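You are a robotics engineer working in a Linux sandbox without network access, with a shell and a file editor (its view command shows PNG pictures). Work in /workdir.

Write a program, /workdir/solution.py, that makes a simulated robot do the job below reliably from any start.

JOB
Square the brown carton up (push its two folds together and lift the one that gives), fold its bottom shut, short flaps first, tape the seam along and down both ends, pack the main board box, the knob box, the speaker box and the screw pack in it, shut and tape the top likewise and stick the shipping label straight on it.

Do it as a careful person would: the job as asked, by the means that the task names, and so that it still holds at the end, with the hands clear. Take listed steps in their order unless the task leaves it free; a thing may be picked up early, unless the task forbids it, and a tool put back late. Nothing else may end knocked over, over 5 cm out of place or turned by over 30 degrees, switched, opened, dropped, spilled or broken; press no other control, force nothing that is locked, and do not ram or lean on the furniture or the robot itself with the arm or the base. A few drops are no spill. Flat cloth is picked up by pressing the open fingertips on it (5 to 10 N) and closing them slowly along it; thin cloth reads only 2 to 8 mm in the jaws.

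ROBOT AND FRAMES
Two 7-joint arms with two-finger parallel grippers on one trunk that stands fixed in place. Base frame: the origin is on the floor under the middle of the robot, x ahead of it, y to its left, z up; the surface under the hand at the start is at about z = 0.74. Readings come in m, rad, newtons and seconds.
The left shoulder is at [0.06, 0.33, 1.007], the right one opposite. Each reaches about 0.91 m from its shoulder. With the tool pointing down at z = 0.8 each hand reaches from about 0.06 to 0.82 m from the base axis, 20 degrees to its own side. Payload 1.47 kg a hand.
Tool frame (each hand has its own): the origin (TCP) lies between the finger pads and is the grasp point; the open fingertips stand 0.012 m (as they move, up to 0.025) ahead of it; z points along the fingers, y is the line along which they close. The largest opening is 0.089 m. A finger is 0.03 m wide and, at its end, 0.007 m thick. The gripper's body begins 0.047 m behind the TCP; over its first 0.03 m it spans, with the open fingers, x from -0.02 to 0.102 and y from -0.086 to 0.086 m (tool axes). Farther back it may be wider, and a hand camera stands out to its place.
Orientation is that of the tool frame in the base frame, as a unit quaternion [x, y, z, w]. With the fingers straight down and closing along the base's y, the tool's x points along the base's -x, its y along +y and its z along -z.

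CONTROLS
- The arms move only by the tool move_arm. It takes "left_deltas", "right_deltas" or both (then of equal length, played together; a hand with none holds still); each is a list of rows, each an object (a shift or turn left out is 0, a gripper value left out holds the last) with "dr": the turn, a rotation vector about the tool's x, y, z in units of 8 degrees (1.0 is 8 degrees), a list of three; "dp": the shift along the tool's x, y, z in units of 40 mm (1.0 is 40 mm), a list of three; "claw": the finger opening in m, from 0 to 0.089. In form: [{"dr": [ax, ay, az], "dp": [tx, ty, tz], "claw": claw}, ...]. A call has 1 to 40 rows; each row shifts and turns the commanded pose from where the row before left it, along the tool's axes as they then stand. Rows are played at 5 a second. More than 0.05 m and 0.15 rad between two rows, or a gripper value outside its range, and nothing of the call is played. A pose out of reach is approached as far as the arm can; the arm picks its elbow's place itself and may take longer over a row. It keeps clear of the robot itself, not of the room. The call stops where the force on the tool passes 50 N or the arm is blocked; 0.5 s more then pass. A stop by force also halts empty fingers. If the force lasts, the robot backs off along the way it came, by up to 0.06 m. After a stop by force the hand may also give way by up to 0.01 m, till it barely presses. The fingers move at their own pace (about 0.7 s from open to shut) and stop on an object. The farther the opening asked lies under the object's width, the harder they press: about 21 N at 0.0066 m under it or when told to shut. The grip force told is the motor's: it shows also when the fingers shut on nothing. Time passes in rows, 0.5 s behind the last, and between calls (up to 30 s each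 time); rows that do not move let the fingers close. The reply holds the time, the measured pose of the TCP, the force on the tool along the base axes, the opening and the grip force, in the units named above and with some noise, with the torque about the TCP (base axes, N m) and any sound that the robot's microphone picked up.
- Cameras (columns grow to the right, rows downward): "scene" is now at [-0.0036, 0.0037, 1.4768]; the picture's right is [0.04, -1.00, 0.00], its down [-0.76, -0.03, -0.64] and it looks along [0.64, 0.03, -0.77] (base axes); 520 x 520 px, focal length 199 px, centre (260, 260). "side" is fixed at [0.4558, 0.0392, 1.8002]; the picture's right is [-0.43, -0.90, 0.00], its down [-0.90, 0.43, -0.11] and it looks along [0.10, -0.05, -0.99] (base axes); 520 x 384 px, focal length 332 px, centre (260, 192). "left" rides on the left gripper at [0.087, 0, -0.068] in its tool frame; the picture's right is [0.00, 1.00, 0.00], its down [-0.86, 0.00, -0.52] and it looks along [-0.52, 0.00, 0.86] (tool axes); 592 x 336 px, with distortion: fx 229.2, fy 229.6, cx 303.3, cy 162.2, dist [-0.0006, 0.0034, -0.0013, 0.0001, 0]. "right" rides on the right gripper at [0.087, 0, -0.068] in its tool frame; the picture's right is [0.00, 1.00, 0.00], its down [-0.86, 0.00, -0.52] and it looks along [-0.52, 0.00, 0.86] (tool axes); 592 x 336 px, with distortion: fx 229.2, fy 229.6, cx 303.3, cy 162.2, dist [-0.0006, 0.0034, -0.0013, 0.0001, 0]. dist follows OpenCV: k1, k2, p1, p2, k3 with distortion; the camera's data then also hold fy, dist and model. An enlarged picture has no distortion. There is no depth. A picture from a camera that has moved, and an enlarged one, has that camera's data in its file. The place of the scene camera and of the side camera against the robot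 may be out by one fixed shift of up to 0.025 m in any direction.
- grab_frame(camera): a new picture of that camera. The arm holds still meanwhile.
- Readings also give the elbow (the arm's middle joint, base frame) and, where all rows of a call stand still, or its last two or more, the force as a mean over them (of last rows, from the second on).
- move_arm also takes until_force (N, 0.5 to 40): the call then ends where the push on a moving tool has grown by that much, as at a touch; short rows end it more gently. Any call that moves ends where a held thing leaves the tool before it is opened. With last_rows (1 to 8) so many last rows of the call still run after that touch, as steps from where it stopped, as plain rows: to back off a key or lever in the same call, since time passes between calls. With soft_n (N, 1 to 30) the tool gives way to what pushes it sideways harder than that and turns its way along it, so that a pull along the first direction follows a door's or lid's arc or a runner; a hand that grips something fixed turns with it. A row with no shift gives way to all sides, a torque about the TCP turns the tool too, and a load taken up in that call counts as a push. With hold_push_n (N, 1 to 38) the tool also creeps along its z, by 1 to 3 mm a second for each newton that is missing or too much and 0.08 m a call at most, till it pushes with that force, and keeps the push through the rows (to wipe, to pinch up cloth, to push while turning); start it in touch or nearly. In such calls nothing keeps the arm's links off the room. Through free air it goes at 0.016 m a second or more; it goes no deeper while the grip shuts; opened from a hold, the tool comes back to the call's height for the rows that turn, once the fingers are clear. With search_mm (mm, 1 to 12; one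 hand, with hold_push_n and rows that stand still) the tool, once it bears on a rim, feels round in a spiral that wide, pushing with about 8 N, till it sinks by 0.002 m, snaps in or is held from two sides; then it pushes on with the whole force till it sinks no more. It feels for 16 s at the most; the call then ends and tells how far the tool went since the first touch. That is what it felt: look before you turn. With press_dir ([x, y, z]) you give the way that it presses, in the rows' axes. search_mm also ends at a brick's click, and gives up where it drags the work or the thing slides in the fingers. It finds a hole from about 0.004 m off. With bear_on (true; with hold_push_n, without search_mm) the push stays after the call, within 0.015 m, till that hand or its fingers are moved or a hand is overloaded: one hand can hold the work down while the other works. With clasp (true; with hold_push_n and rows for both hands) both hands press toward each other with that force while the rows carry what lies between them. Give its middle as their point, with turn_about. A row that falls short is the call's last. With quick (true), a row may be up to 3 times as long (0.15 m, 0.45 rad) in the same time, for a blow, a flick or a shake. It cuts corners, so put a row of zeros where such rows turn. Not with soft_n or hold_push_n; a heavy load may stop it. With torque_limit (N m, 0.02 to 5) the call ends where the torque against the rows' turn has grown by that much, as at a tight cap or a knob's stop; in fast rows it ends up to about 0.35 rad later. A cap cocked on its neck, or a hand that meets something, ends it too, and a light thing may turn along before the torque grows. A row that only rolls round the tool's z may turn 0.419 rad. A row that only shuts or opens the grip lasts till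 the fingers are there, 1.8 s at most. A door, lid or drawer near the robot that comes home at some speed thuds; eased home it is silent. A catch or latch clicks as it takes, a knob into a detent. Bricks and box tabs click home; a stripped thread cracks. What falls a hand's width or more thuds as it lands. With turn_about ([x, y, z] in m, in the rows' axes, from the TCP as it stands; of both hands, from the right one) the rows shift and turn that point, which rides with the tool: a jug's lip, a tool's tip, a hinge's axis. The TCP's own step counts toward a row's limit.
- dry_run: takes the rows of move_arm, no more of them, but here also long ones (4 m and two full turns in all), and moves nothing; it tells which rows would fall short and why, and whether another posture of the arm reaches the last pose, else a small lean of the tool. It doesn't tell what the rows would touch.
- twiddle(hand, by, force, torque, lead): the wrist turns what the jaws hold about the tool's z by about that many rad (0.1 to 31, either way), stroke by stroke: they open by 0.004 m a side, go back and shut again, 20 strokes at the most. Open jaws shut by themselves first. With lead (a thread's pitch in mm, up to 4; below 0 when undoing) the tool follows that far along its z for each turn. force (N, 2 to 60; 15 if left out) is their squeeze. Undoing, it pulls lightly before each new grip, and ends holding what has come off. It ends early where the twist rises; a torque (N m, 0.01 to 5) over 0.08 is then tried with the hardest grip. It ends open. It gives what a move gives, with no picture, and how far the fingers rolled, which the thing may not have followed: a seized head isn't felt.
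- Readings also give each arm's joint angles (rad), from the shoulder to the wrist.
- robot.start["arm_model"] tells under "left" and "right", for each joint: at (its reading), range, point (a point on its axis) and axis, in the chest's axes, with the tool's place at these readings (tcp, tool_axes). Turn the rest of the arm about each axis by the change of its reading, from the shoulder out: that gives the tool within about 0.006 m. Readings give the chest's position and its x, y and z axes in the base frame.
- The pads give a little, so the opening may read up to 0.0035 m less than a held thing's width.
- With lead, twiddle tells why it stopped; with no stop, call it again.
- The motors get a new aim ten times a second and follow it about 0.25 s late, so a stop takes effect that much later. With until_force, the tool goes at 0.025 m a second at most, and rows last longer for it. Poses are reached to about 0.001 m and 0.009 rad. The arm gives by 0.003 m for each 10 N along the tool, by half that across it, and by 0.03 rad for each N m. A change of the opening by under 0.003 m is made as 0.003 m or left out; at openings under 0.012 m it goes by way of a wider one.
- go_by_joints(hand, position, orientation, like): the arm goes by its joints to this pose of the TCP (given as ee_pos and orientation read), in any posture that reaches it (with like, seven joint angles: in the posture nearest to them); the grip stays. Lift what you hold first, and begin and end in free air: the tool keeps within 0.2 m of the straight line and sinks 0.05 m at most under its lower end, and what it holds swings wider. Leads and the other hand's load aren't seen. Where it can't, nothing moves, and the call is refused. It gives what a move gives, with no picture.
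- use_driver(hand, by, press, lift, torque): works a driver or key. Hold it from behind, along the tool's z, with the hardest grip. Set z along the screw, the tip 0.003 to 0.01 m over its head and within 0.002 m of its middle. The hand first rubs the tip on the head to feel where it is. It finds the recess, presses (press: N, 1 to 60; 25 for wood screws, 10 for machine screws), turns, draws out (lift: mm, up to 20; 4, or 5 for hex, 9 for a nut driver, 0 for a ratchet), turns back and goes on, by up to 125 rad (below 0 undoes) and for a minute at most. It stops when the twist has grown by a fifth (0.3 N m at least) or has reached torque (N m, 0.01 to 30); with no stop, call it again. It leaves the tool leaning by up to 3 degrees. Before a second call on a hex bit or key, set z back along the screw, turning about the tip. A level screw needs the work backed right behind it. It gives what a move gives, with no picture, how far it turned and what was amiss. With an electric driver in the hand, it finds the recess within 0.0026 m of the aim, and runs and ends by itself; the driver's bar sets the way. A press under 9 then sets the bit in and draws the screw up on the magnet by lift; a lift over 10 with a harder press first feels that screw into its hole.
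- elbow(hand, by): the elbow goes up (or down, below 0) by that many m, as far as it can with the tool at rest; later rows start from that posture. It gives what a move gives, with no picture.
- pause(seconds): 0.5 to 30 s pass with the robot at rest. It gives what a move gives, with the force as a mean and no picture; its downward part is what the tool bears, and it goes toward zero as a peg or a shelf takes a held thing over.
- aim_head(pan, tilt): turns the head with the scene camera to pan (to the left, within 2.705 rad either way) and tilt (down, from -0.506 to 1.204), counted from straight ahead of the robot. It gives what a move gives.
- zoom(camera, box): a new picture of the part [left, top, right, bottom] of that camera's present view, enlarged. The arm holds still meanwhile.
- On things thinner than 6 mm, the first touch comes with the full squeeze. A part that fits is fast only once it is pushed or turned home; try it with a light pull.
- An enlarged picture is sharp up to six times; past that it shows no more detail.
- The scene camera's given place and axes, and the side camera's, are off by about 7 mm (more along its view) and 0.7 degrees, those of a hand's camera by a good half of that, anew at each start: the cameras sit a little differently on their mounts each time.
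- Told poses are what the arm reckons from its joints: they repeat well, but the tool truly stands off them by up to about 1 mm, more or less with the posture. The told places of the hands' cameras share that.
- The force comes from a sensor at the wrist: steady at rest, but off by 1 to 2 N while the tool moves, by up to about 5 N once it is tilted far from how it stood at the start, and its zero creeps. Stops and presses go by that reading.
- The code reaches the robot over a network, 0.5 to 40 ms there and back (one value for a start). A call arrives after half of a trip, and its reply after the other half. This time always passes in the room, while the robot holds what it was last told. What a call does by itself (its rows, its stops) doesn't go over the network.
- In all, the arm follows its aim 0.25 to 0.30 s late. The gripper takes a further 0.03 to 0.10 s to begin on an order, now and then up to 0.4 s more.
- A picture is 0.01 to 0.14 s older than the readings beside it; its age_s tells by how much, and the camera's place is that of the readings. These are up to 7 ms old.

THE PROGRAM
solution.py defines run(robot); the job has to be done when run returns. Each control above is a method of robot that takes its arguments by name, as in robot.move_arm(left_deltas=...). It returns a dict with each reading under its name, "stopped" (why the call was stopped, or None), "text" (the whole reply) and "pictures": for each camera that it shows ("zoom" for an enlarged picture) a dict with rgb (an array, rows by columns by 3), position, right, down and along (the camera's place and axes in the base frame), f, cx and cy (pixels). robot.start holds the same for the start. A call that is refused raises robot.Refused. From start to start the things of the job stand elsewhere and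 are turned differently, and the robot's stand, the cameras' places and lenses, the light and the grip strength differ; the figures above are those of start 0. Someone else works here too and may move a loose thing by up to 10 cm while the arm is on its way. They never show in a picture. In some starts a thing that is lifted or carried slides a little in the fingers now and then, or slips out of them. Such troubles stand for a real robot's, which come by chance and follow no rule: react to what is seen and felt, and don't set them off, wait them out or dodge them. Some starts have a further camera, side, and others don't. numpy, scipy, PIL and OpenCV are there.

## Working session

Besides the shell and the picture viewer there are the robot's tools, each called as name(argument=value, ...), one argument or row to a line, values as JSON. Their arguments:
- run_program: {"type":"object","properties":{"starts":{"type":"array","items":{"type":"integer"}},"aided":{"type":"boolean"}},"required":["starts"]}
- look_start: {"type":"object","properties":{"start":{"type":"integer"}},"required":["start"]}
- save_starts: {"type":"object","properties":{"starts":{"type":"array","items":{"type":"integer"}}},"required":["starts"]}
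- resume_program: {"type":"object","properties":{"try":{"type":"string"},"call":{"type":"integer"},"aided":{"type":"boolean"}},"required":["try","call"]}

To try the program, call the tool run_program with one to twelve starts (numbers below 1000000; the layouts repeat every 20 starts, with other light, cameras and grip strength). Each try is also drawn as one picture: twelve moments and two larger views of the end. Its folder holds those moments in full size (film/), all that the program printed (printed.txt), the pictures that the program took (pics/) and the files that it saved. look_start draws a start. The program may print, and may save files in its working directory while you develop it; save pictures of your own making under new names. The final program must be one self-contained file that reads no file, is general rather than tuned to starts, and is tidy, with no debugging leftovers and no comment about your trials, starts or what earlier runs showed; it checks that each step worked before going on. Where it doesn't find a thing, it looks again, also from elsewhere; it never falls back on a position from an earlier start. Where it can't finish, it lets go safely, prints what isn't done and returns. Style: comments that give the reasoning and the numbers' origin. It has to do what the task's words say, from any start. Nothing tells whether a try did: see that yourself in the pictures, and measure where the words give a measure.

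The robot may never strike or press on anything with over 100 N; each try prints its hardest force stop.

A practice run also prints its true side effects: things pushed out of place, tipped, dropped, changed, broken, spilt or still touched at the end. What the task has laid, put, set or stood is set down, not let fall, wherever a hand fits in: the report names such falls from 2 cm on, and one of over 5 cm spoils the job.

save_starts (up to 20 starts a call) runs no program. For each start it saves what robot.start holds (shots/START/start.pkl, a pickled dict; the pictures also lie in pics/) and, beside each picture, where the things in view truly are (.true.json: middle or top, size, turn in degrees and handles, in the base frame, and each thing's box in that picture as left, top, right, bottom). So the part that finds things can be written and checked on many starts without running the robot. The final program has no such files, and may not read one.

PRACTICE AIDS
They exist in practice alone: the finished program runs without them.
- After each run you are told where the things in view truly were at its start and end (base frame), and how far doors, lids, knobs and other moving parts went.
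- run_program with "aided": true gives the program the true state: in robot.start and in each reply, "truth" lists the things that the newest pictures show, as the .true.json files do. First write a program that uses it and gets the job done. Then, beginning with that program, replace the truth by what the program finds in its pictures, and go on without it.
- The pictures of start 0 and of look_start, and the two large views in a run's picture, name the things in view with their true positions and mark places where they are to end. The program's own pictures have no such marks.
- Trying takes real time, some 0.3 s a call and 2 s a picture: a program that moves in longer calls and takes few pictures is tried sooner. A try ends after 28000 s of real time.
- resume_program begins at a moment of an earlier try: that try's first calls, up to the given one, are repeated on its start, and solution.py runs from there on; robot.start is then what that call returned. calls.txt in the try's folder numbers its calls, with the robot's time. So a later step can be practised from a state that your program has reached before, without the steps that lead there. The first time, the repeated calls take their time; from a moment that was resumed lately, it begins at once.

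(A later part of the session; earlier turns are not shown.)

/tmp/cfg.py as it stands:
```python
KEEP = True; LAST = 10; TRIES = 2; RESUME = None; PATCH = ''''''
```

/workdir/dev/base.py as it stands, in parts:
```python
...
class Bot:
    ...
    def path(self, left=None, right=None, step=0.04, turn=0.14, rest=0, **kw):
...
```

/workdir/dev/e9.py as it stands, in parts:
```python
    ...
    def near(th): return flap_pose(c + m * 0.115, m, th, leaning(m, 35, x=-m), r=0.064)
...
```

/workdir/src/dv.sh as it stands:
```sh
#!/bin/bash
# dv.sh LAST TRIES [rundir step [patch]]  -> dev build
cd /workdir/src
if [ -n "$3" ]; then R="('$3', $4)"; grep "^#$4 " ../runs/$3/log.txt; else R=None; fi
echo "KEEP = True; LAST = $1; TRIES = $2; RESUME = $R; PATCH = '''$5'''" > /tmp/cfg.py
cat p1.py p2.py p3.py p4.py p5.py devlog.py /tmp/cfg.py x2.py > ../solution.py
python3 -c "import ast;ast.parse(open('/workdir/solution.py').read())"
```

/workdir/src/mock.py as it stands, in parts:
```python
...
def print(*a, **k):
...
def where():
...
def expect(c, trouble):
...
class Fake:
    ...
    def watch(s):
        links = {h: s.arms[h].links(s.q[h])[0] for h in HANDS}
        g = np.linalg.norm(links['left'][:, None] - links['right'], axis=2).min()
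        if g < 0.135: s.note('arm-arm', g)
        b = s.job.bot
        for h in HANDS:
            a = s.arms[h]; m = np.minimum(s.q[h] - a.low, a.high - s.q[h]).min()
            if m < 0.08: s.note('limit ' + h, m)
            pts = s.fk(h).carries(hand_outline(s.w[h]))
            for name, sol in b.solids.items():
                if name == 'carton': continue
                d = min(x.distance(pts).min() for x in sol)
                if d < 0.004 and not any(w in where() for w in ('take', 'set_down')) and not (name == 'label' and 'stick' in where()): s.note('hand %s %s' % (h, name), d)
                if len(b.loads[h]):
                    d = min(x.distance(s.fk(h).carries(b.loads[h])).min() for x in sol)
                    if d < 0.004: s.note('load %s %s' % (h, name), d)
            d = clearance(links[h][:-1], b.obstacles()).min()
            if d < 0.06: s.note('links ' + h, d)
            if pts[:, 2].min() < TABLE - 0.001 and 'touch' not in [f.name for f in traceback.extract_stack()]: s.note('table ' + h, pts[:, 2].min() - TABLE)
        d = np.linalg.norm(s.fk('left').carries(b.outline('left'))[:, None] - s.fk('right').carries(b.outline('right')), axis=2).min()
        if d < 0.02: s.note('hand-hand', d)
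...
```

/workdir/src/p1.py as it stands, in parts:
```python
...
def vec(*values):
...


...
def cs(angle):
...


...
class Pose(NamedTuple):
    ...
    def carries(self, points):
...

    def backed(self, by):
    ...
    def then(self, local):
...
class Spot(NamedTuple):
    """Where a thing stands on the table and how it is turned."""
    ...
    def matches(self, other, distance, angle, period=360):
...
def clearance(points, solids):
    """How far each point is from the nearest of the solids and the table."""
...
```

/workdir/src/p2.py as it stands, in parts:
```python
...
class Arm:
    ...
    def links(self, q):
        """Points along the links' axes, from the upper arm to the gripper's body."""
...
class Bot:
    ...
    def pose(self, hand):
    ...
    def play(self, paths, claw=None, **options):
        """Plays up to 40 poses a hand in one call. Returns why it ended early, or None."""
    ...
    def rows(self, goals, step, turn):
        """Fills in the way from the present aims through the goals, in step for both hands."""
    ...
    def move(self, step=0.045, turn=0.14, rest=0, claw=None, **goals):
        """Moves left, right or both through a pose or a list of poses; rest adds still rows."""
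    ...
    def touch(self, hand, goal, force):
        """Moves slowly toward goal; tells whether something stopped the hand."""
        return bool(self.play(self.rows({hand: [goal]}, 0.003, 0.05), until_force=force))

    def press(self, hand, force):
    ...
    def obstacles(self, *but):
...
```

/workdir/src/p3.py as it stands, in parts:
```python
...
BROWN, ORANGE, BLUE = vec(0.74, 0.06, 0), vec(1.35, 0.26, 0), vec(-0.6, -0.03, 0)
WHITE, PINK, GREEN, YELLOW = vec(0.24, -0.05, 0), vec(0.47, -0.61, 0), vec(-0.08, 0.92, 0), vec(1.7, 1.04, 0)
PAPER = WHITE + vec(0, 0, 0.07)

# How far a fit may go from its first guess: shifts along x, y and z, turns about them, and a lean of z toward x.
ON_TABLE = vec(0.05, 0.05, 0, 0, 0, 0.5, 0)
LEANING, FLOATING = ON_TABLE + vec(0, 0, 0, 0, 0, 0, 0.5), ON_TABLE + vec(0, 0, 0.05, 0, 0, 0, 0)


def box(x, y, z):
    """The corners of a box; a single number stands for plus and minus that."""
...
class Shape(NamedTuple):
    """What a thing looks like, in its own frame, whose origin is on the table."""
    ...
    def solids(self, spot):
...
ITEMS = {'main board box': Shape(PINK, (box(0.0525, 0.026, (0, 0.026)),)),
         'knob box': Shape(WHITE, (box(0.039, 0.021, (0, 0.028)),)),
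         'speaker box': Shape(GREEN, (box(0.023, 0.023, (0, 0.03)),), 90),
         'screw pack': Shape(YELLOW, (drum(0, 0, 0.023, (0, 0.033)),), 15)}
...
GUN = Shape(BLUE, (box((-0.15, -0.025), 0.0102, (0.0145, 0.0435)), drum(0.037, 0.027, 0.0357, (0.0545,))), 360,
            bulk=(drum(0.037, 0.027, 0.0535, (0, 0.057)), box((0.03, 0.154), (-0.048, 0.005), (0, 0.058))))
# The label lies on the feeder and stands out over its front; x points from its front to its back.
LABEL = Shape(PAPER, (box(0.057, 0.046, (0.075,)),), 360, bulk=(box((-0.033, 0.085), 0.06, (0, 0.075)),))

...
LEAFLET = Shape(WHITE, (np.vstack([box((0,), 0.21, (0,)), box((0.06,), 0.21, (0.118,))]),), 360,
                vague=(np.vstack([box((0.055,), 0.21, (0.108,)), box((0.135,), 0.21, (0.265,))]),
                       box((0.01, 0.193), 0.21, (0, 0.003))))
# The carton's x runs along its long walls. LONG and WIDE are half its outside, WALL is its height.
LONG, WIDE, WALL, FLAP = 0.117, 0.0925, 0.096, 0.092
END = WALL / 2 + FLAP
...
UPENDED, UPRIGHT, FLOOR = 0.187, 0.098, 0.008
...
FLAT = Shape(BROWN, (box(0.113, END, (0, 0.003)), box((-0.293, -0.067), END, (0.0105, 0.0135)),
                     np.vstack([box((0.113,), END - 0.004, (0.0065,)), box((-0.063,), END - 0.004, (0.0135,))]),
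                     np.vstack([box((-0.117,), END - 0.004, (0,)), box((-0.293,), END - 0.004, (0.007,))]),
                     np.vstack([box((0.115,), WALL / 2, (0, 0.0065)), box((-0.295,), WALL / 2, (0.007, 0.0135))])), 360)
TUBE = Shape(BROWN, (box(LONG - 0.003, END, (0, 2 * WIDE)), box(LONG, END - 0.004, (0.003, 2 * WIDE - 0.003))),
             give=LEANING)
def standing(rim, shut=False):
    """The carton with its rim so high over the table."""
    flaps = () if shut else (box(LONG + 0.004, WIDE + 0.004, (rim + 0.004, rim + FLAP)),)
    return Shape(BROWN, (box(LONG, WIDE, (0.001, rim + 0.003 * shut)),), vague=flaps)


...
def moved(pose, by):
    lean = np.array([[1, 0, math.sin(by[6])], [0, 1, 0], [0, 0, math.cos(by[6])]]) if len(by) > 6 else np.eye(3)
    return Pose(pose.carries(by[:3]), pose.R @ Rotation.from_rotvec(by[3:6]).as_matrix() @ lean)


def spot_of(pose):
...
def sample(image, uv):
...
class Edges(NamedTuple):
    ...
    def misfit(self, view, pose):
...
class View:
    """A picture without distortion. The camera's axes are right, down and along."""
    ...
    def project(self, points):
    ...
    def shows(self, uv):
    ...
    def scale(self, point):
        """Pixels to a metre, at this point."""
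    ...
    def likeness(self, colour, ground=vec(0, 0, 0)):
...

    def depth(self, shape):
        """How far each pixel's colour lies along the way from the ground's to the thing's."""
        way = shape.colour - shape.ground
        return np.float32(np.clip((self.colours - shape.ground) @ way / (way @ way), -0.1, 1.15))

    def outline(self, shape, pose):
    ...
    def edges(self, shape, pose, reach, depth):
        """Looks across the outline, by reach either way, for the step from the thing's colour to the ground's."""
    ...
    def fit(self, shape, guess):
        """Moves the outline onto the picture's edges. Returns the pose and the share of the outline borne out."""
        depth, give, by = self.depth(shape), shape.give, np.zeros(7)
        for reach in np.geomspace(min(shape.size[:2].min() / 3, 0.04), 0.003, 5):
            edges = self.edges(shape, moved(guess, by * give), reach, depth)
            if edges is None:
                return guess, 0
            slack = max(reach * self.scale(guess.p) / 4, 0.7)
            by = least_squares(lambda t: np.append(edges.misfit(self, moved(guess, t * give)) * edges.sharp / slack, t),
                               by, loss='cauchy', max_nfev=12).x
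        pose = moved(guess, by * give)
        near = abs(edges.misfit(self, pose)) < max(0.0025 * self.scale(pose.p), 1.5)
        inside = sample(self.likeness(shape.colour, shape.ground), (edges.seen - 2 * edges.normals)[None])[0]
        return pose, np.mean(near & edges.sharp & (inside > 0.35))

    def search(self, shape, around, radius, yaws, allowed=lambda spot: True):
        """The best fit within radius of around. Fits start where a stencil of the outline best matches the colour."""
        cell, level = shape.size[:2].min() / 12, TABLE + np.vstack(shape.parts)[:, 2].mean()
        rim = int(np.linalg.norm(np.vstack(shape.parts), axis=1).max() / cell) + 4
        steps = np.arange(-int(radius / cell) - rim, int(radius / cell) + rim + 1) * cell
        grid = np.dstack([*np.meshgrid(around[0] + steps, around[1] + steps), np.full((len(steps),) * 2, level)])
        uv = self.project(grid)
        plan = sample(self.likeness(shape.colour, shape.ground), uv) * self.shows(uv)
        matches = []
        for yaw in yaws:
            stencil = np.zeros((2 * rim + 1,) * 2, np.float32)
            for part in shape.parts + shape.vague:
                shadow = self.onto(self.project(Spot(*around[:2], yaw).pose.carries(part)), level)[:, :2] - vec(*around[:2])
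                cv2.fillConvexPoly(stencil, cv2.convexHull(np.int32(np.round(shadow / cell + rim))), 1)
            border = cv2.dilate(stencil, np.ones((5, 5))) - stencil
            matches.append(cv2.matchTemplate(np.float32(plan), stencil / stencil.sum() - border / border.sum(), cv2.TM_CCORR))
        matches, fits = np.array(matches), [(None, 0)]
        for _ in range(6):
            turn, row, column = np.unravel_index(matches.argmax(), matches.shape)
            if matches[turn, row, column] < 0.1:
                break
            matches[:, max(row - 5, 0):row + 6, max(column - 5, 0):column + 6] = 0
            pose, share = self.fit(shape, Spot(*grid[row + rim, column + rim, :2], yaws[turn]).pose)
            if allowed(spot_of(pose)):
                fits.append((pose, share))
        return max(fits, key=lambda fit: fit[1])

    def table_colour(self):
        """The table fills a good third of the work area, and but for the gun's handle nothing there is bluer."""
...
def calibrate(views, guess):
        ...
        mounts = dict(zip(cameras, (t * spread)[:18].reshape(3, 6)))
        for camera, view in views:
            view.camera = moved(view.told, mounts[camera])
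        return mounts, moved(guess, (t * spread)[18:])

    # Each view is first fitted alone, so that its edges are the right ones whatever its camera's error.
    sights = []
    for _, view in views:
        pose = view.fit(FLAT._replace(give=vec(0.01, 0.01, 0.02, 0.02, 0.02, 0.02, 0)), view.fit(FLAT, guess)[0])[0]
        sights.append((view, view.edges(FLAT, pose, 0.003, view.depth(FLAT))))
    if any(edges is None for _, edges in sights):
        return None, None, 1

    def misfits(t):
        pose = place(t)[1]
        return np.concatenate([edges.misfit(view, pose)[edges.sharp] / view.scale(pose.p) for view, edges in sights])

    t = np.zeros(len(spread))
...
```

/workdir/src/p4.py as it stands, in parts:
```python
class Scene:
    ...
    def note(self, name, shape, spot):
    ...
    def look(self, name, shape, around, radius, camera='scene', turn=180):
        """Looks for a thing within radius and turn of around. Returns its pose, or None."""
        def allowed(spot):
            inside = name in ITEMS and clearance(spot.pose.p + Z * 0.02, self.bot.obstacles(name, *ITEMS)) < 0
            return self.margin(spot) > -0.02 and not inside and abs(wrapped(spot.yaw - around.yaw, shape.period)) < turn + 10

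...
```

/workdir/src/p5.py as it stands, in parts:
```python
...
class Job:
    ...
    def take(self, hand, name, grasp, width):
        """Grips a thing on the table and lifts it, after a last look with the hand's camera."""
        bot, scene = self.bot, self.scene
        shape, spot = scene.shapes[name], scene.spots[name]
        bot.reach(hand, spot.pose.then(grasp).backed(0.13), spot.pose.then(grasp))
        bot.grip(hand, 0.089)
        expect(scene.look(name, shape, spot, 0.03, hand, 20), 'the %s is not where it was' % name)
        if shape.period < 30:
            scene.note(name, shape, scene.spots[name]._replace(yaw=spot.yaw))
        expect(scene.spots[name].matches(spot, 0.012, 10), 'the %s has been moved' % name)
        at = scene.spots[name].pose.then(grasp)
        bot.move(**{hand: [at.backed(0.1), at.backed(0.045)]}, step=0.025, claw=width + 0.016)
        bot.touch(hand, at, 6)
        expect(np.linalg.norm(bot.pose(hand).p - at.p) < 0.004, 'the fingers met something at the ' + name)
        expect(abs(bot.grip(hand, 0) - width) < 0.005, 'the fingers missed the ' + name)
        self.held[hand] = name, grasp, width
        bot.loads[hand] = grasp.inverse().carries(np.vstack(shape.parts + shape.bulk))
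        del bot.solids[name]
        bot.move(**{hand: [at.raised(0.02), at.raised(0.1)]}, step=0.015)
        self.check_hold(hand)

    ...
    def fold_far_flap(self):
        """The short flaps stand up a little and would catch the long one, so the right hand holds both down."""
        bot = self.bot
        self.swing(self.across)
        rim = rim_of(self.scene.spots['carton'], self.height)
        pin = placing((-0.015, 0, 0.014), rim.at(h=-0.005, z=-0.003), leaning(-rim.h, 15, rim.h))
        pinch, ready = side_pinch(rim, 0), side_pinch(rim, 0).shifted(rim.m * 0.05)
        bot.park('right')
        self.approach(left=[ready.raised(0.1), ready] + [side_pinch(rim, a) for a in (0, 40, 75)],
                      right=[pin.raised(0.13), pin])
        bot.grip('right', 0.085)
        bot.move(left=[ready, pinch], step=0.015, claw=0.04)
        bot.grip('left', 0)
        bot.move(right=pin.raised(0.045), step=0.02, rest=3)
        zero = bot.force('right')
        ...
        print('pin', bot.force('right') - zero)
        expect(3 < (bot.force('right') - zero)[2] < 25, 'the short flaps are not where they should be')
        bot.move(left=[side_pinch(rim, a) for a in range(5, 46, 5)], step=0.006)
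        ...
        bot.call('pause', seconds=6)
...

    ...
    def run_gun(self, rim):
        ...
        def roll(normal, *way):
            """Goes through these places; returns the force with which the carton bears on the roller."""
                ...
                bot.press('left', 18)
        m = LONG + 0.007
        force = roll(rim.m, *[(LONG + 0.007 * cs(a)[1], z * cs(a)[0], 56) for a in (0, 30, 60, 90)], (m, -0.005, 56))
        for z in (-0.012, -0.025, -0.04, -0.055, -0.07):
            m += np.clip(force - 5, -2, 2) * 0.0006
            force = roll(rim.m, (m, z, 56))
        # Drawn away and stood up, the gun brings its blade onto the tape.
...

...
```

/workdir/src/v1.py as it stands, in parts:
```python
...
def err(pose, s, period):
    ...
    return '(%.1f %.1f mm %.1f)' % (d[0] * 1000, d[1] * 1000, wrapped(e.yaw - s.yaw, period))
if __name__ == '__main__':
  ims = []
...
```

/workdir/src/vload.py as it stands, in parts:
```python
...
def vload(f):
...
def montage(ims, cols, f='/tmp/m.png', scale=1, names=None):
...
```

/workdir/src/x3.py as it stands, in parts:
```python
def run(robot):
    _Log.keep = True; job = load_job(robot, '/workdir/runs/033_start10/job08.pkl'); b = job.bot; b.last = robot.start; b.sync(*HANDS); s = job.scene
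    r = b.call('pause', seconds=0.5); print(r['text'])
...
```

View /tmp/m.png

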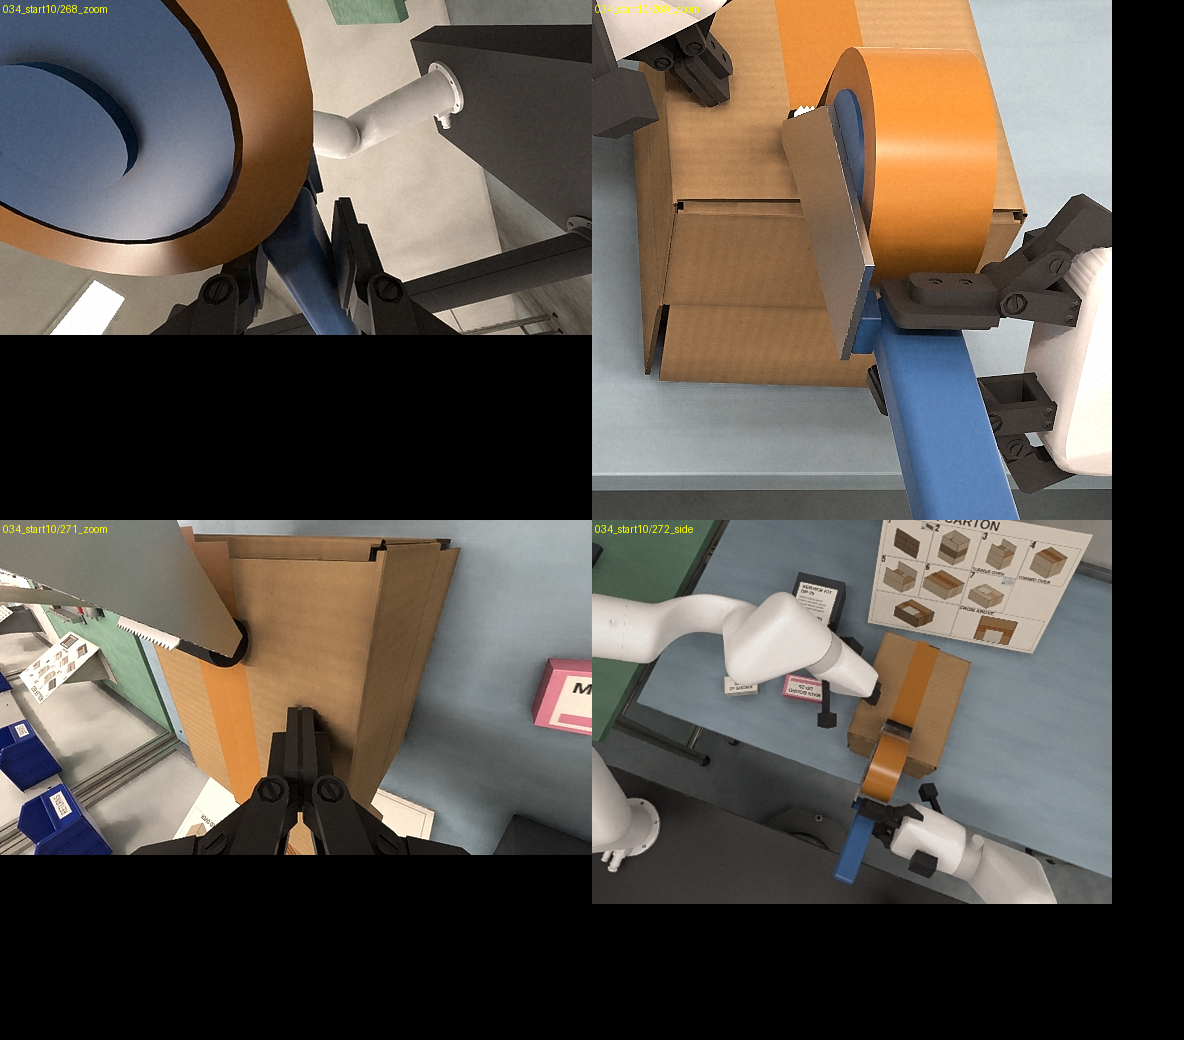

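```bash
cd /workdir/src
cat > v7.py <<'E'
exec(open('v1.py').read().split("if __name__")[0])
def dbg(run, n, shp, g, tint, mount, radius=0.03):
    d = vload('../runs/%s/v%03d.pkl' % (run, n)); v = View(d['pic']); v.colours -= tint; v.camera = moved(v.told, vec(*mount))
    p, sh = v.search(shp, g, radius, [g.yaw]); p = p or g.pose; print(n, np.round(spot_of(p), 4), sh)
    e = v.edges(shp, p, 0.003, v.depth(shp)); m = e.misfit(v, p); near = abs(m) < max(0.0025 * v.scale(p.p), 1.5)
    ins = sample(v.likeness(shp.colour, shp.ground), (e.seen - 2 * e.normals)[None])[0]
    print(near.mean(), e.sharp.mean(), (ins > .35).mean(), v.scale(p.p))
    print(' in', np.median(sample(v.colours, (e.seen - 3 * e.normals)[None])[0], 0), 'out', np.percentile(sample(v.colours, (e.seen + 3 * e.normals)[None])[0], (10, 50, 90), axis=0).round(2).tolist())
    im = d['pic']['rgb'].copy()
    for (u, w), a, b, c in zip(v.project(p.carries(e.local)), near, e.sharp, ins > .35):
        cv2.circle(im, (int(u), int(w)), 1, (0, 255, 0) if a and b and c else (255, 0, 0) if not b else (255, 255, 0) if not a else (255, 0, 255), -1)
    return im, np.uint8(np.clip(v.depth(shp), 0, 1) * 255)
if __name__ == '__main__':
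    R = '033_start10'; ts = View(vload('../runs/%s/v005.pkl' % R)['pic']).table_colour(); tl = View(vload('../runs/%s/v012.pkl' % R)['pic']).table_colour()
    ms = [-0.0011, 0.012, 0.0259, -0.0138, 0.0011, 0.0072]; ml = [-0.0019, 0.0011, -0.0031, -0.0057, -0.0011, 0.0059]
    montage([*dbg(R, 28, LABEL, Spot(.676, .129, 6), ts, ms), *dbg(R, 34, LABEL, Spot(.676, .129, 6), tl, ml)], 2)
E
python3 v7.py
```

```text
28 [0.6753 0.1255 6.3398] 0.5510204081632653
0.8571428571428571 0.5714285714285714 1.0 633.4457188298869
 in [0.1409 0.01   0.061 ] out [[0.04, -0.1, -0.2], [0.1, -0.05, -0.12], [0.16, -0.02, 0.01]]
34 [0.6789 0.1281 5.0551] 0.8166666666666667
0.8333333333333334 0.9833333333333333 1.0 1067.017178532757
 in [ 0.2417 -0.0419  0.0405] out [[0.02, -0.08, -0.16], [0.11, -0.05, -0.13], [0.13, -0.0, -0.03]]
```

View /tmp/m.png

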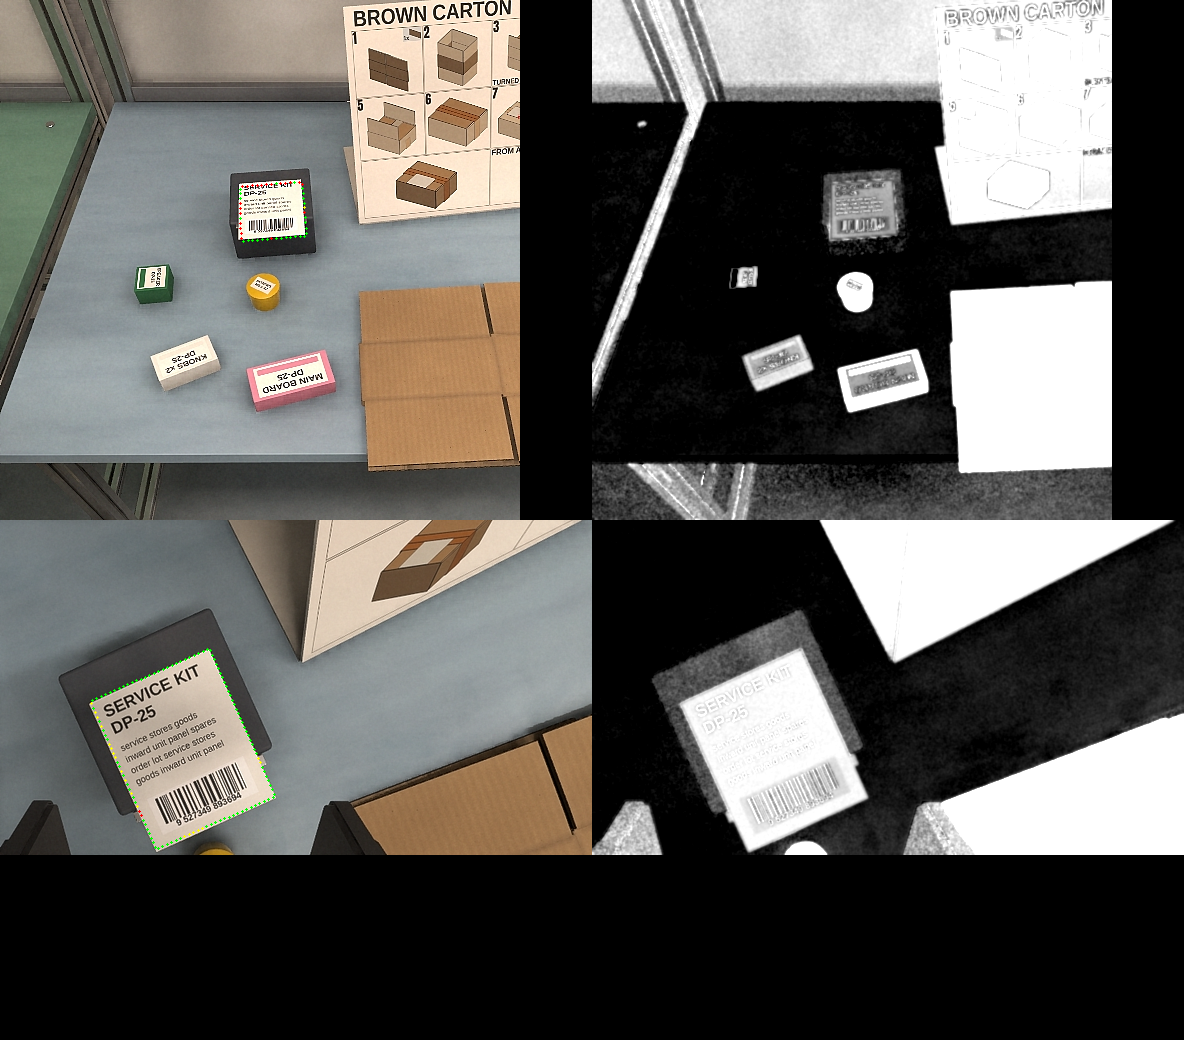

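```bash
cd /workdir/src; cat > ed.py <<'E'
def sub(f, *pairs):
    s = open(f).read()
    for a, b in zip(pairs[::2], pairs[1::2]):
        assert s.count(a) == 1, (s.count(a), a)
        s = s.replace(a, b)
    open(f, 'w').write(s)
E
python3 - <<'E'
from ed import sub
sub('p3.py',
"PAPER = WHITE + vec(0, 0, 0.07)", "PAPER, DARK = vec(0.19, -0.02, 0.05), vec(0.1, -0.05, -0.13)",
"bulk=(box((-0.033, 0.085), 0.06, (0, 0.075)),))", "bulk=(box((-0.033, 0.085), 0.06, (0, 0.075)),), ground=DARK)",
"LONG, WIDE, WALL, FLAP = 0.117, 0.0925,", "LONG, WIDE, WALL, FLAP = 0.119, 0.0935,",
'''    def depth(self, shape):
        """How far each pixel's colour lies along the way from the ground's to the thing's."""
        way = shape.colour - shape.ground
        return np.float32(np.clip((self.colours - shape.ground) @ way / (way @ way), -0.1, 1.15))
''', '''    def depth(self, shape, point):
        """How far each pixel's colour lies along the way from the ground's to the thing's, with print closed over."""
        way, width = shape.colour - shape.ground, 2 * int(0.003 * self.scale(point)) + 1
        depth = np.float32(np.clip((self.colours - shape.ground) @ way / (way @ way), -0.1, 1.15))
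        return cv2.morphologyEx(depth, cv2.MORPH_CLOSE, np.ones((width, width)))
''',
"self.depth(shape), shape.give", "self.depth(shape, guess.p), shape.give",
"        plan = sample(self.likeness(shape.colour, shape.ground), uv) * self.shows(uv)\n",
"        alike = self.likeness(shape.colour, shape.ground) * self.depth(shape, Spot(*around).pose.p).clip(0, 1)\n        plan = sample(alike, uv) * self.shows(uv)\n",
"view.depth(FLAT))", "view.depth(FLAT, pose.p))")
sub('p4.py', "inside = name in ITEMS and clearance", "inside = name not in ('carton', 'leaflet') and clearance")
sub('p2.py', '''        return bool(self.play(self.rows({hand: [goal]}, 0.003, 0.05), until_force=force))
''', '''        path = self.rows({hand: [goal]}, 0.004, 0.05)[hand]
        return any(self.play({hand: path[i:i + 40]}, until_force=force) for i in range(0, len(path), 40))
''')
sub('p5.py', '''        expect(scene.look(name, shape, spot, 0.03, hand, 20), 'the %s is not where it was' % name)
        if shape.period < 30:
            scene.note(name, shape, scene.spots[name]._replace(yaw=spot.yaw))
        expect(scene.spots[name].matches(spot, 0.012, 10), 'the %s has been moved' % name)
        at = scene.spots[name].pose.then(grasp)
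        bot.move(**{hand: [at.backed(0.1), at.backed(0.045)]}, step=0.025, claw=width + 0.016)
        bot.touch(hand, at, 6)
''', '''        bot.move(**{hand: spot.pose.then(grasp).backed(0.05)}, step=0.025)
        expect(scene.look(name, shape, spot, 0.02, hand, 10), 'the %s is not where it was' % name)
        if shape.period < 30:
            scene.note(name, shape, scene.spots[name]._replace(yaw=spot.yaw))
        expect(scene.spots[name].matches(spot, 0.012, 10), 'the %s has been moved' % name)
        at = scene.spots[name].pose.then(grasp)
        bot.move(**{hand: at.backed(0.045)}, claw=width + 0.016, rest=3)
        bot.touch(hand, at, 6)
''',
"expect(3 < (bot.force('right') - zero)[2] < 25", "expect(1.2 < (bot.force('right') - zero)[2] < 25",
'''        m = LONG + 0.007
        force = roll(rim.m, *[(LONG + 0.007 * cs(a)[1], z * cs(a)[0], 56) for a in (0, 30, 60, 90)], (m, -0.005, 56))
        for z in (-0.012, -0.025, -0.04, -0.055, -0.07):
            m += np.clip(force - 5, -2, 2) * 0.0006
''', '''        m = LONG + 0.008
        force = roll(rim.m, (LONG + 0.01, z, 56), (LONG + 0.011, 0, 56), (m, -0.006, 56))
        for z in (-0.012, -0.025, -0.04, -0.055, -0.07):
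            m += np.clip(force - 5, -3, 3) * 0.0007
''')
sub('mock.py', '''            d = clearance(links[h][:-1], b.obstacles()).min()
            if d < 0.06: s.note('links ' + h, d)
''', '''            for name, sol in b.solids.items():
                d = clearance(links[h][:-1], sol).min()
                if d < 0.06 and not (name == 'carton' and ('carry' in where() or 'fold' in where())): s.note('links %s %s' % (h, name), d)
''', "and 'touch' not in [f.name for f in traceback.extract_stack()]", "and 'set_down' not in where() and 'square_up' not in where()")
E
sed -i 's/v.depth(shp)/v.depth(shp, p.p)/g' v7.py; python3 v7.py
cat > v8.py <<'E'
# replay all looks of a run's log against the present vision code
exec(open('v1.py').read().split("if __name__")[0])
import re
run = glob.glob('../runs/%s*' % sys.argv[1])[0]; log = open(run + '/log.txt').read()
M = dict(zip(('scene', 'left', 'right'), np.array(eval(re.findall(r'calibrate (\[\[.*\]\])', log)[-1]))))
tints = {}
for f in sorted(glob.glob(run + '/v*.pkl')):
    d = vload(f)
    if d['camera'] not in tints: tints[d['camera']] = View(d['pic']).table_colour()
seen = set()
for n, name, cam, xs, sh in re.findall(r'look (\d+) ([a-z ]+) (scene|left|right) \[([^\]]*)\] (\S+)', log):
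    if n in seen or int(n) < 26: continue
    seen.add(n); g = Spot(*map(float, xs.split())); d = vload(run + '/v%03d.pkl' % int(n)); v = View(d['pic']); v.colours -= tints[cam]; v.camera = moved(v.told, M[cam])
    shapes = {'carton': [FLAT, TUBE, standing(UPENDED), standing(UPENDED, True), standing(UPRIGHT), standing(UPRIGHT, True)], 'gun': [GUN], 'label': [LABEL], 'leaflet': [LEAFLET]}.get(name) or [ITEMS[name]]
    fits = [v.fit(s, g.pose) for s in shapes]; p, s = max(fits, key=lambda f: f[1])
    print(n, name, cam, sh, '->', np.round([f[1] for f in fits], 2), err(p, g, 360))
E
python3 v8.py 033
```

```text
28 [0.6797 0.1285 5.2007] 1.0
1.0 1.0 1.0 631.2945801050882
 in [0.1632 0.0194 0.0654] out [[0.07, -0.09, -0.21], [0.1, -0.07, -0.12], [0.13, -0.05, -0.11]]
34 [0.678  0.1288 5.4243] 0.9833333333333333
1.0 0.9833333333333333 1.0 1066.9497154765645
 in [ 0.2504 -0.0401  0.0393] out [[0.02, -0.08, -0.16], [0.12, -0.06, -0.13], [0.14, -0.0, -0.03]]
27 leaflet scene 1.00 -> [0.99] (-0.4 0.5 mm -0.0)
34 label left 0.77 -> [0.75] (0.7 -0.5 mm 0.0)
36 gun scene 0.98 -> [0.98] (0.3 -0.2 mm -0.0)
38 main board box scene 1.00 -> [1.] (-0.5 -0.3 mm -0.0)
40 knob box scene 1.00 -> [1.] (0.4 -0.1 mm -0.0)
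42 speaker box scene 1.00 -> [1.] (-0.2 0.1 mm 0.1)
44 screw pack scene 1.00 -> [1.] (-0.1 -0.2 mm -19.5)
45 carton scene 1.00 -> [1.   0.37 0.8  0.45 0.85 0.5 ] (-0.5 -0.4 mm 0.0)
46 main board box scene 1.00 -> [1.] (-0.5 -0.2 mm 0.0)
50 main board box left 1.00 -> [1.] (-0.5 0.1 mm 0.0)
61 carton scene 1.00 -> [1.   0.38 0.8  0.17 0.28 0.5 ] (0.4 0.5 mm -0.0)
62 main board box scene 1.00 -> [1.] (-0.3 -0.2 mm 0.0)
63 knob box scene 1.00 -> [1.] (0.5 -0.1 mm 0.0)
65 speaker box scene 1.00 -> [1.] (-0.2 0.1 mm 0.0)
67 screw pack scene 1.00 -> [1.] (-0.0 -0.0 mm 110.4)
68 gun scene 0.97 -> [0.97] (0.2 -0.0 mm -0.0)
69 carton scene 1.00 -> [1.   0.38 0.8  0.45 0.85 0.5 ] (0.4 -0.4 mm -0.0)
70 main board box scene 1.00 -> [1.] (-0.3 -0.2 mm 0.0)
71 knob box scene 1.00 -> [1.] (0.5 -0.1 mm 0.0)
73 speaker box scene 1.00 -> [1.] (-0.2 0.1 mm 0.1)
75 screw pack scene 1.00 -> [1.] (0.1 0.1 mm 19.4)
76 gun scene 0.97 -> [0.97] (0.3 0.0 mm -0.0)
90 carton scene 0.97 -> [0.35 0.94 0.61 0.39 0.76 0.43] (-2.1 0.3 mm -0.2)
93 carton scene 0.98 -> [0.33 0.94 0.6  0.38 0.76 0.43] (-1.9 0.5 mm -0.2)
109 carton scene 0.97 -> [0.2  0.57 0.75 0.47 0.82 0.48] (-1.9 -1.0 mm 0.3)
110 carton scene 0.97 -> [0.2  0.57 0.78 0.52 0.82 0.48] (-1.6 -0.9 mm 0.4)
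119 carton scene 0.97 -> [0.24 0.6  0.68 0.48 0.82 0.48] (-2.2 -0.9 mm 0.8)
137 carton scene 0.95 -> [0.24 0.63 0.74 0.51 0.87 0.49] (3.4 -1.0 mm 0.6)
154 carton scene 0.96 -> [0.23 0.65 0.89 0.54 0.83 0.48] (-0.5 -1.8 mm 0.1)
164 carton scene 0.96 -> [0.19 0.32 0.96 0.59 0.98 0.56] (-2.6 0.5 mm -0.8)
165 carton scene 0.94 -> [0.19 0.32 0.96 0.59 0.98 0.56] (-2.6 0.6 mm -0.8)
177 carton scene 0.95 -> [0.33 0.46 0.95 0.72 0.96 0.56] (-3.3 0.3 mm -0.6)
178 gun scene 0.97 -> [0.97] (0.3 -0.1 mm -0.0)
184 carton scene 0.70 -> [0.34 0.22 0.93 0.66 0.98 0.56] (-3.3 -0.4 mm -0.8)
188 gun right 0.93 -> [0.93] (-0.5 -0.1 mm -0.0)
239 carton scene 0.79 -> [0.4  0.24 0.96 0.78 0.98 0.56] (-2.5 0.0 mm -0.7)
240 carton scene 0.76 -> [0.39 0.25 0.96 0.78 0.96 0.56] (-2.4 -0.0 mm -0.7)
257 carton scene 0.93 -> [0.29 0.42 0.73 0.6  0.83 0.47] (-1.2 1.2 mm -0.1)
```

```bash
cd /workdir/src; cat > v9.py <<'E'
exec(open('v7.py').read().split("if __name__ == '__main__':\n    R")[0])
R = '033_start10'; ts = View(vload('../runs/%s/v005.pkl' % R)['pic']).table_colour()
ms = [-0.0011, 0.012, 0.0259, -0.0138, 0.0011, 0.0072]
ims = []
for n, shp, g in ((110, standing(UPENDED), Spot(.474, -.149, 90)), (119, standing(UPENDED), Spot(.474, -.146, 90)), (154, standing(UPENDED), Spot(.468, -.14, 88)), (177, standing(UPENDED), Spot(.504, -.155, 180)), (239, standing(UPENDED, True), Spot(.504, -.155, 180)), (257, standing(UPRIGHT), Spot(.504, -.155, 180))):
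    ims.append(dbg(R, n, shp, g, ts, ms)[0])
    T = {t['name']: t for t in vload('../runs/%s/v%03d.pkl' % (R, n))['truth']}
    print('   ', [(k[13:], v['centre']) for k, v in T.items() if 'wall' in k or k == 'brown carton'])
montage(ims, 3)
E
python3 v9.py | grep -v "^ in"
```

```text
110 [ 0.4752 -0.1503 89.4796] 0.7741935483870968
0.8172043010752689 0.967741935483871 1.0 705.2331549238984
    [('', [0.382, -0.149, 0.879]), ('left wall', [0.472, -0.033, 0.879]), ('right wall', [0.475, -0.267, 0.879]), ('back wall', [0.565, -0.151, 0.879])]
119 [ 0.4768 -0.1488 88.528 ] 0.6896551724137931
0.7727272727272727 0.9772727272727273 0.9772727272727273 704.2697985428181
    [('', [0.382, -0.146, 0.879]), ('right wall', [0.475, -0.265, 0.879]), ('left wall', [0.473, -0.031, 0.879]), ('back wall', [0.566, -0.151, 0.879])]
154 [ 0.4698 -0.1405 87.6155] 0.8918918918918919
0.9054054054054054 0.972972972972973 1.0 706.9785216282859
    [('', [0.376, -0.137, 0.879]), ('left wall', [0.472, -0.027, 0.879]), ('back wall', [0.559, -0.15, 0.879]), ('right wall', [0.463, -0.26, 0.879])]
177 [  0.5072  -0.1557 179.1083] 0.9514563106796117
0.9611650485436893 0.9611650485436893 0.9902912621359223 768.4020201512645
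    [('', [0.501, -0.246, 0.879]), ('back wall', [0.508, -0.062, 0.879]), ('right wall', [0.621, -0.154, 0.879]), ('left wall', [0.388, -0.153, 0.879])]
239 [  0.5067  -0.1562 178.9753] 0.7771428571428571
0.8571428571428571 0.84 0.9714285714285714 765.1824214846118
    [('', [0.501, -0.248, 0.879]), ('left wall', [0.388, -0.156, 0.879])]
257 [  0.5042  -0.1562 178.6343] 0.8314606741573034
0.797752808988764 1.0 1.0 863.5773612920611
    [('', [0.504, -0.247, 0.79]), ('back wall', [0.501, -0.064, 0.79]), ('left wall', [0.619, -0.158, 0.79]), ('right wall', [0.385, -0.153, 0.79])]
```

View /tmp/m.png

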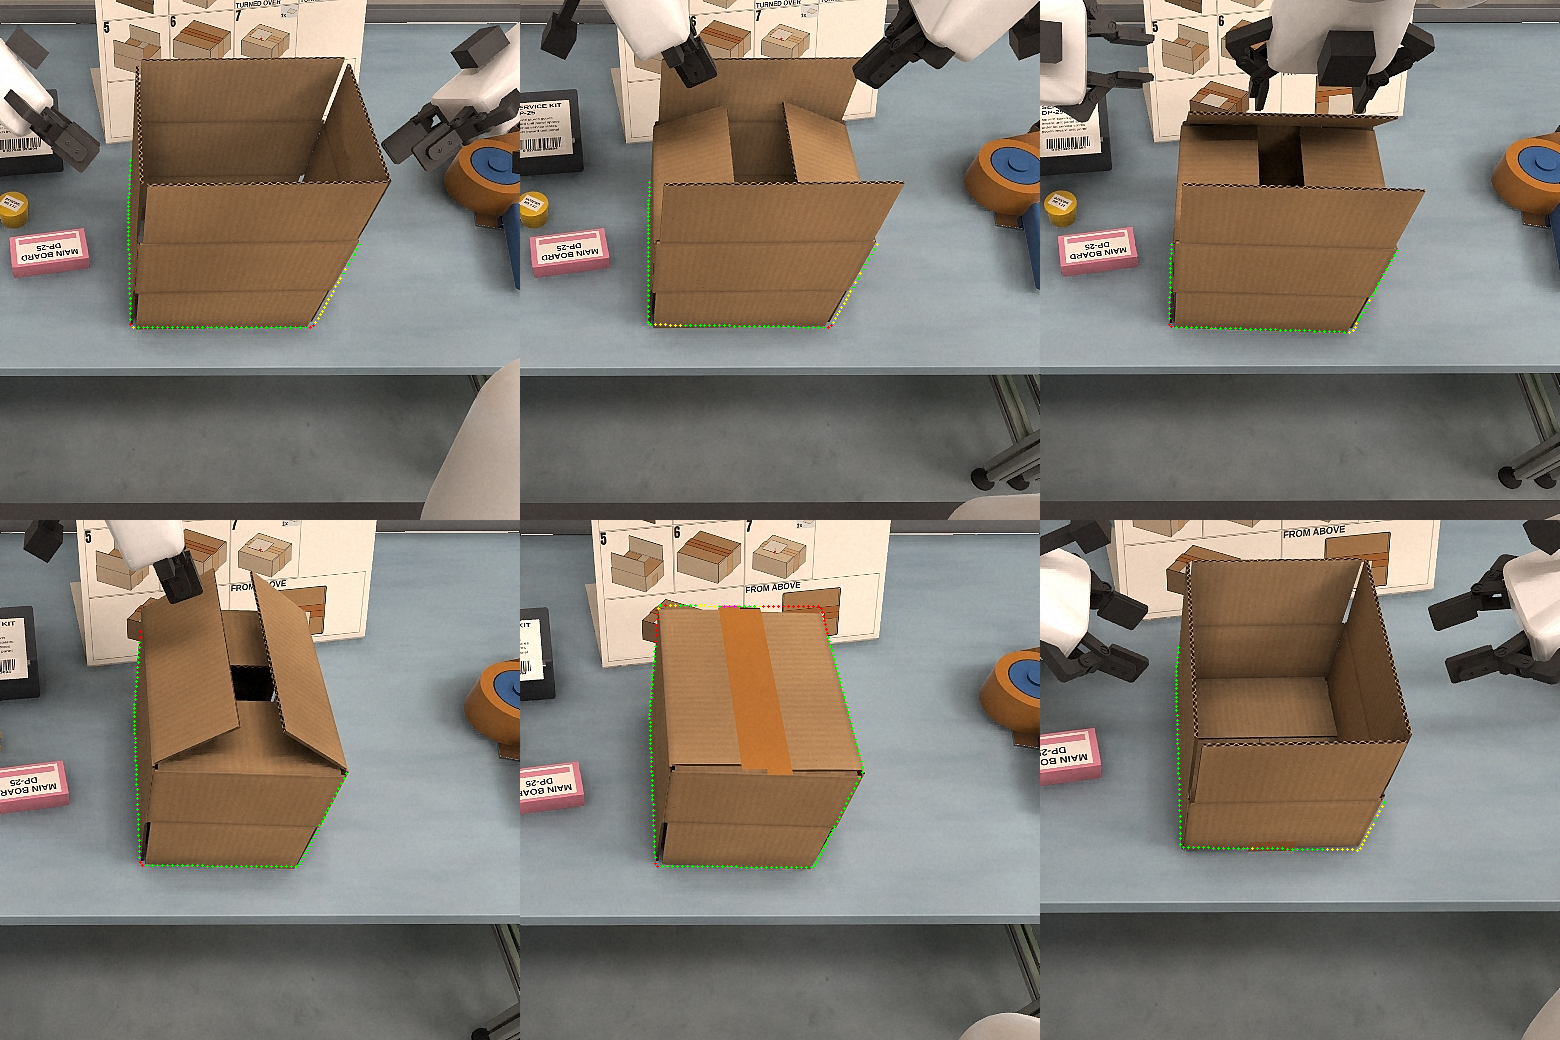

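```bash
cd /workdir/src; python3 - <<'E'
from ed import sub
sub('p3.py',
'''# How far a fit may go from its first guess: shifts along x, y and z, turns about them, and a lean of z toward x.
ON_TABLE = vec(0.05, 0.05, 0, 0, 0, 0.5, 0)
LEANING, FLOATING = ON_TABLE + vec(0, 0, 0, 0, 0, 0, 0.5), ON_TABLE + vec(0, 0, 0.05, 0, 0, 0, 0)
''', '''# How far a fit may go from its first guess: shifts along x, y and z, turns about them, and leans of y and z toward x.
ON_TABLE = vec(0.05, 0.05, 0, 0, 0, 0.5, 0, 0)
FLOATING, SKEWED, LEANING = (ON_TABLE + np.eye(8)[i] * spread for i, spread in ((2, 0.05), (6, 0.03), (7, 0.5)))
''',
'''    lean = np.array([[1, 0, math.sin(by[6])], [0, 1, 0], [0, 0, math.cos(by[6])]]) if len(by) > 6 else np.eye(3)
''', '''    lean = np.array([[1, by[6], math.sin(by[7])], [0, 1, 0], [0, 0, math.cos(by[7])]]) if len(by) > 6 else np.eye(3)
''',
"shape.give, np.zeros(7)", "shape.give, np.zeros(8)",
"vec(0.01, 0.01, 0.02, 0.02, 0.02, 0.02, 0))", "vec(0.01, 0.01, 0.02, 0.02, 0.02, 0.02, 0, 0))",
'''    return Shape(BROWN, (box(LONG, WIDE, (0.001, rim + 0.003 * shut)),), vague=flaps)
''', '''    walls = (box(LONG - 0.004, WIDE, (0.001, rim + 0.003 * shut)), box(LONG, WIDE - 0.004, (0.008, rim - 0.002)))
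    return Shape(BROWN, walls, vague=flaps, give=SKEWED)
''',
"TUBE = Shape(BROWN, (box(LONG - 0.003, END, (0, 2 * WIDE)), box(LONG, END - 0.004, (0.003, 2 * WIDE - 0.003))),",
"TUBE = Shape(BROWN, (box(LONG - 0.004, END, (0, 2 * WIDE)), box(LONG, END - 0.008, (0.004, 2 * WIDE - 0.004))),")
E
sed -i 's/^montage(ims, 3)/ims.append(dbg(R, 90, TUBE, Spot(.449, -.256, 91), ts, ms)[0]); montage(ims, 4)/' v9.py; python3 v9.py | grep -v "^ in"
```

```text
110 [ 0.4749 -0.1507 90.5871] 0.9891304347826086
0.9891304347826086 1.0 1.0 705.3362713906889
    [('', [0.382, -0.149, 0.879]), ('left wall', [0.472, -0.033, 0.879]), ('right wall', [0.475, -0.267, 0.879]), ('back wall', [0.565, -0.151, 0.879])]
119 [ 0.4758 -0.1493 90.2499] 0.9885057471264368
1.0 1.0 1.0 704.6596554585464
    [('', [0.382, -0.146, 0.879]), ('right wall', [0.475, -0.265, 0.879]), ('left wall', [0.473, -0.031, 0.879]), ('back wall', [0.566, -0.151, 0.879])]
154 [ 0.4693 -0.141  87.748 ] 0.9868421052631579
1.0 1.0 1.0 707.1388384449115
    [('', [0.376, -0.137, 0.879]), ('left wall', [0.472, -0.027, 0.879]), ('back wall', [0.559, -0.15, 0.879]), ('right wall', [0.463, -0.26, 0.879])]
177 [  0.5032  -0.1552 179.1068] 0.9242424242424242
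0.9166666666666666 0.9848484848484849 1.0 770.5043409482528
    [('', [0.501, -0.246, 0.879]), ('back wall', [0.508, -0.062, 0.879]), ('right wall', [0.621, -0.154, 0.879]), ('left wall', [0.388, -0.153, 0.879])]
239 [  0.5037  -0.156  179.1183] 0.7951219512195122
0.8292682926829268 0.8829268292682927 0.9853658536585366 766.7410426204991
    [('', [0.501, -0.248, 0.879]), ('left wall', [0.388, -0.156, 0.879])]
257 [  0.501   -0.1561 178.5694] 0.8780487804878049
0.8780487804878049 1.0 1.0 865.396658405938
    [('', [0.504, -0.247, 0.79]), ('back wall', [0.501, -0.064, 0.79]), ('left wall', [0.619, -0.158, 0.79]), ('right wall', [0.385, -0.153, 0.79])]
90 [ 0.4487 -0.2577 90.7516] 0.9516129032258065
0.9596774193548387 0.9637096774193549 0.9959677419354839 897.5597417254332
```

```bash
cd /workdir/src; ./dv.sh 30 1 033_start10 10 "job.scene.locate('label', LABEL, Spot(0.68, 0.12, 0), 0.25, turn=50) "; ls ../runs/033_start10/job*; (OMP_NUM_THREADS=1 python3 mock.py 10 0 1 2 > /tmp/mock_a.txt 2>&1 &)
```

```text
../runs/033_start10/job00.pkl
../runs/033_start10/job01.pkl
../runs/033_start10/job02.pkl
../runs/033_start10/job03.pkl
../runs/033_start10/job04.pkl
../runs/033_start10/job05.pkl
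../runs/033_start10/job06.pkl
../runs/033_start10/job07.pkl
../runs/033_start10/job08.pkl
../runs/033_start10/job09.pkl
../runs/033_start10/job10.pkl
```

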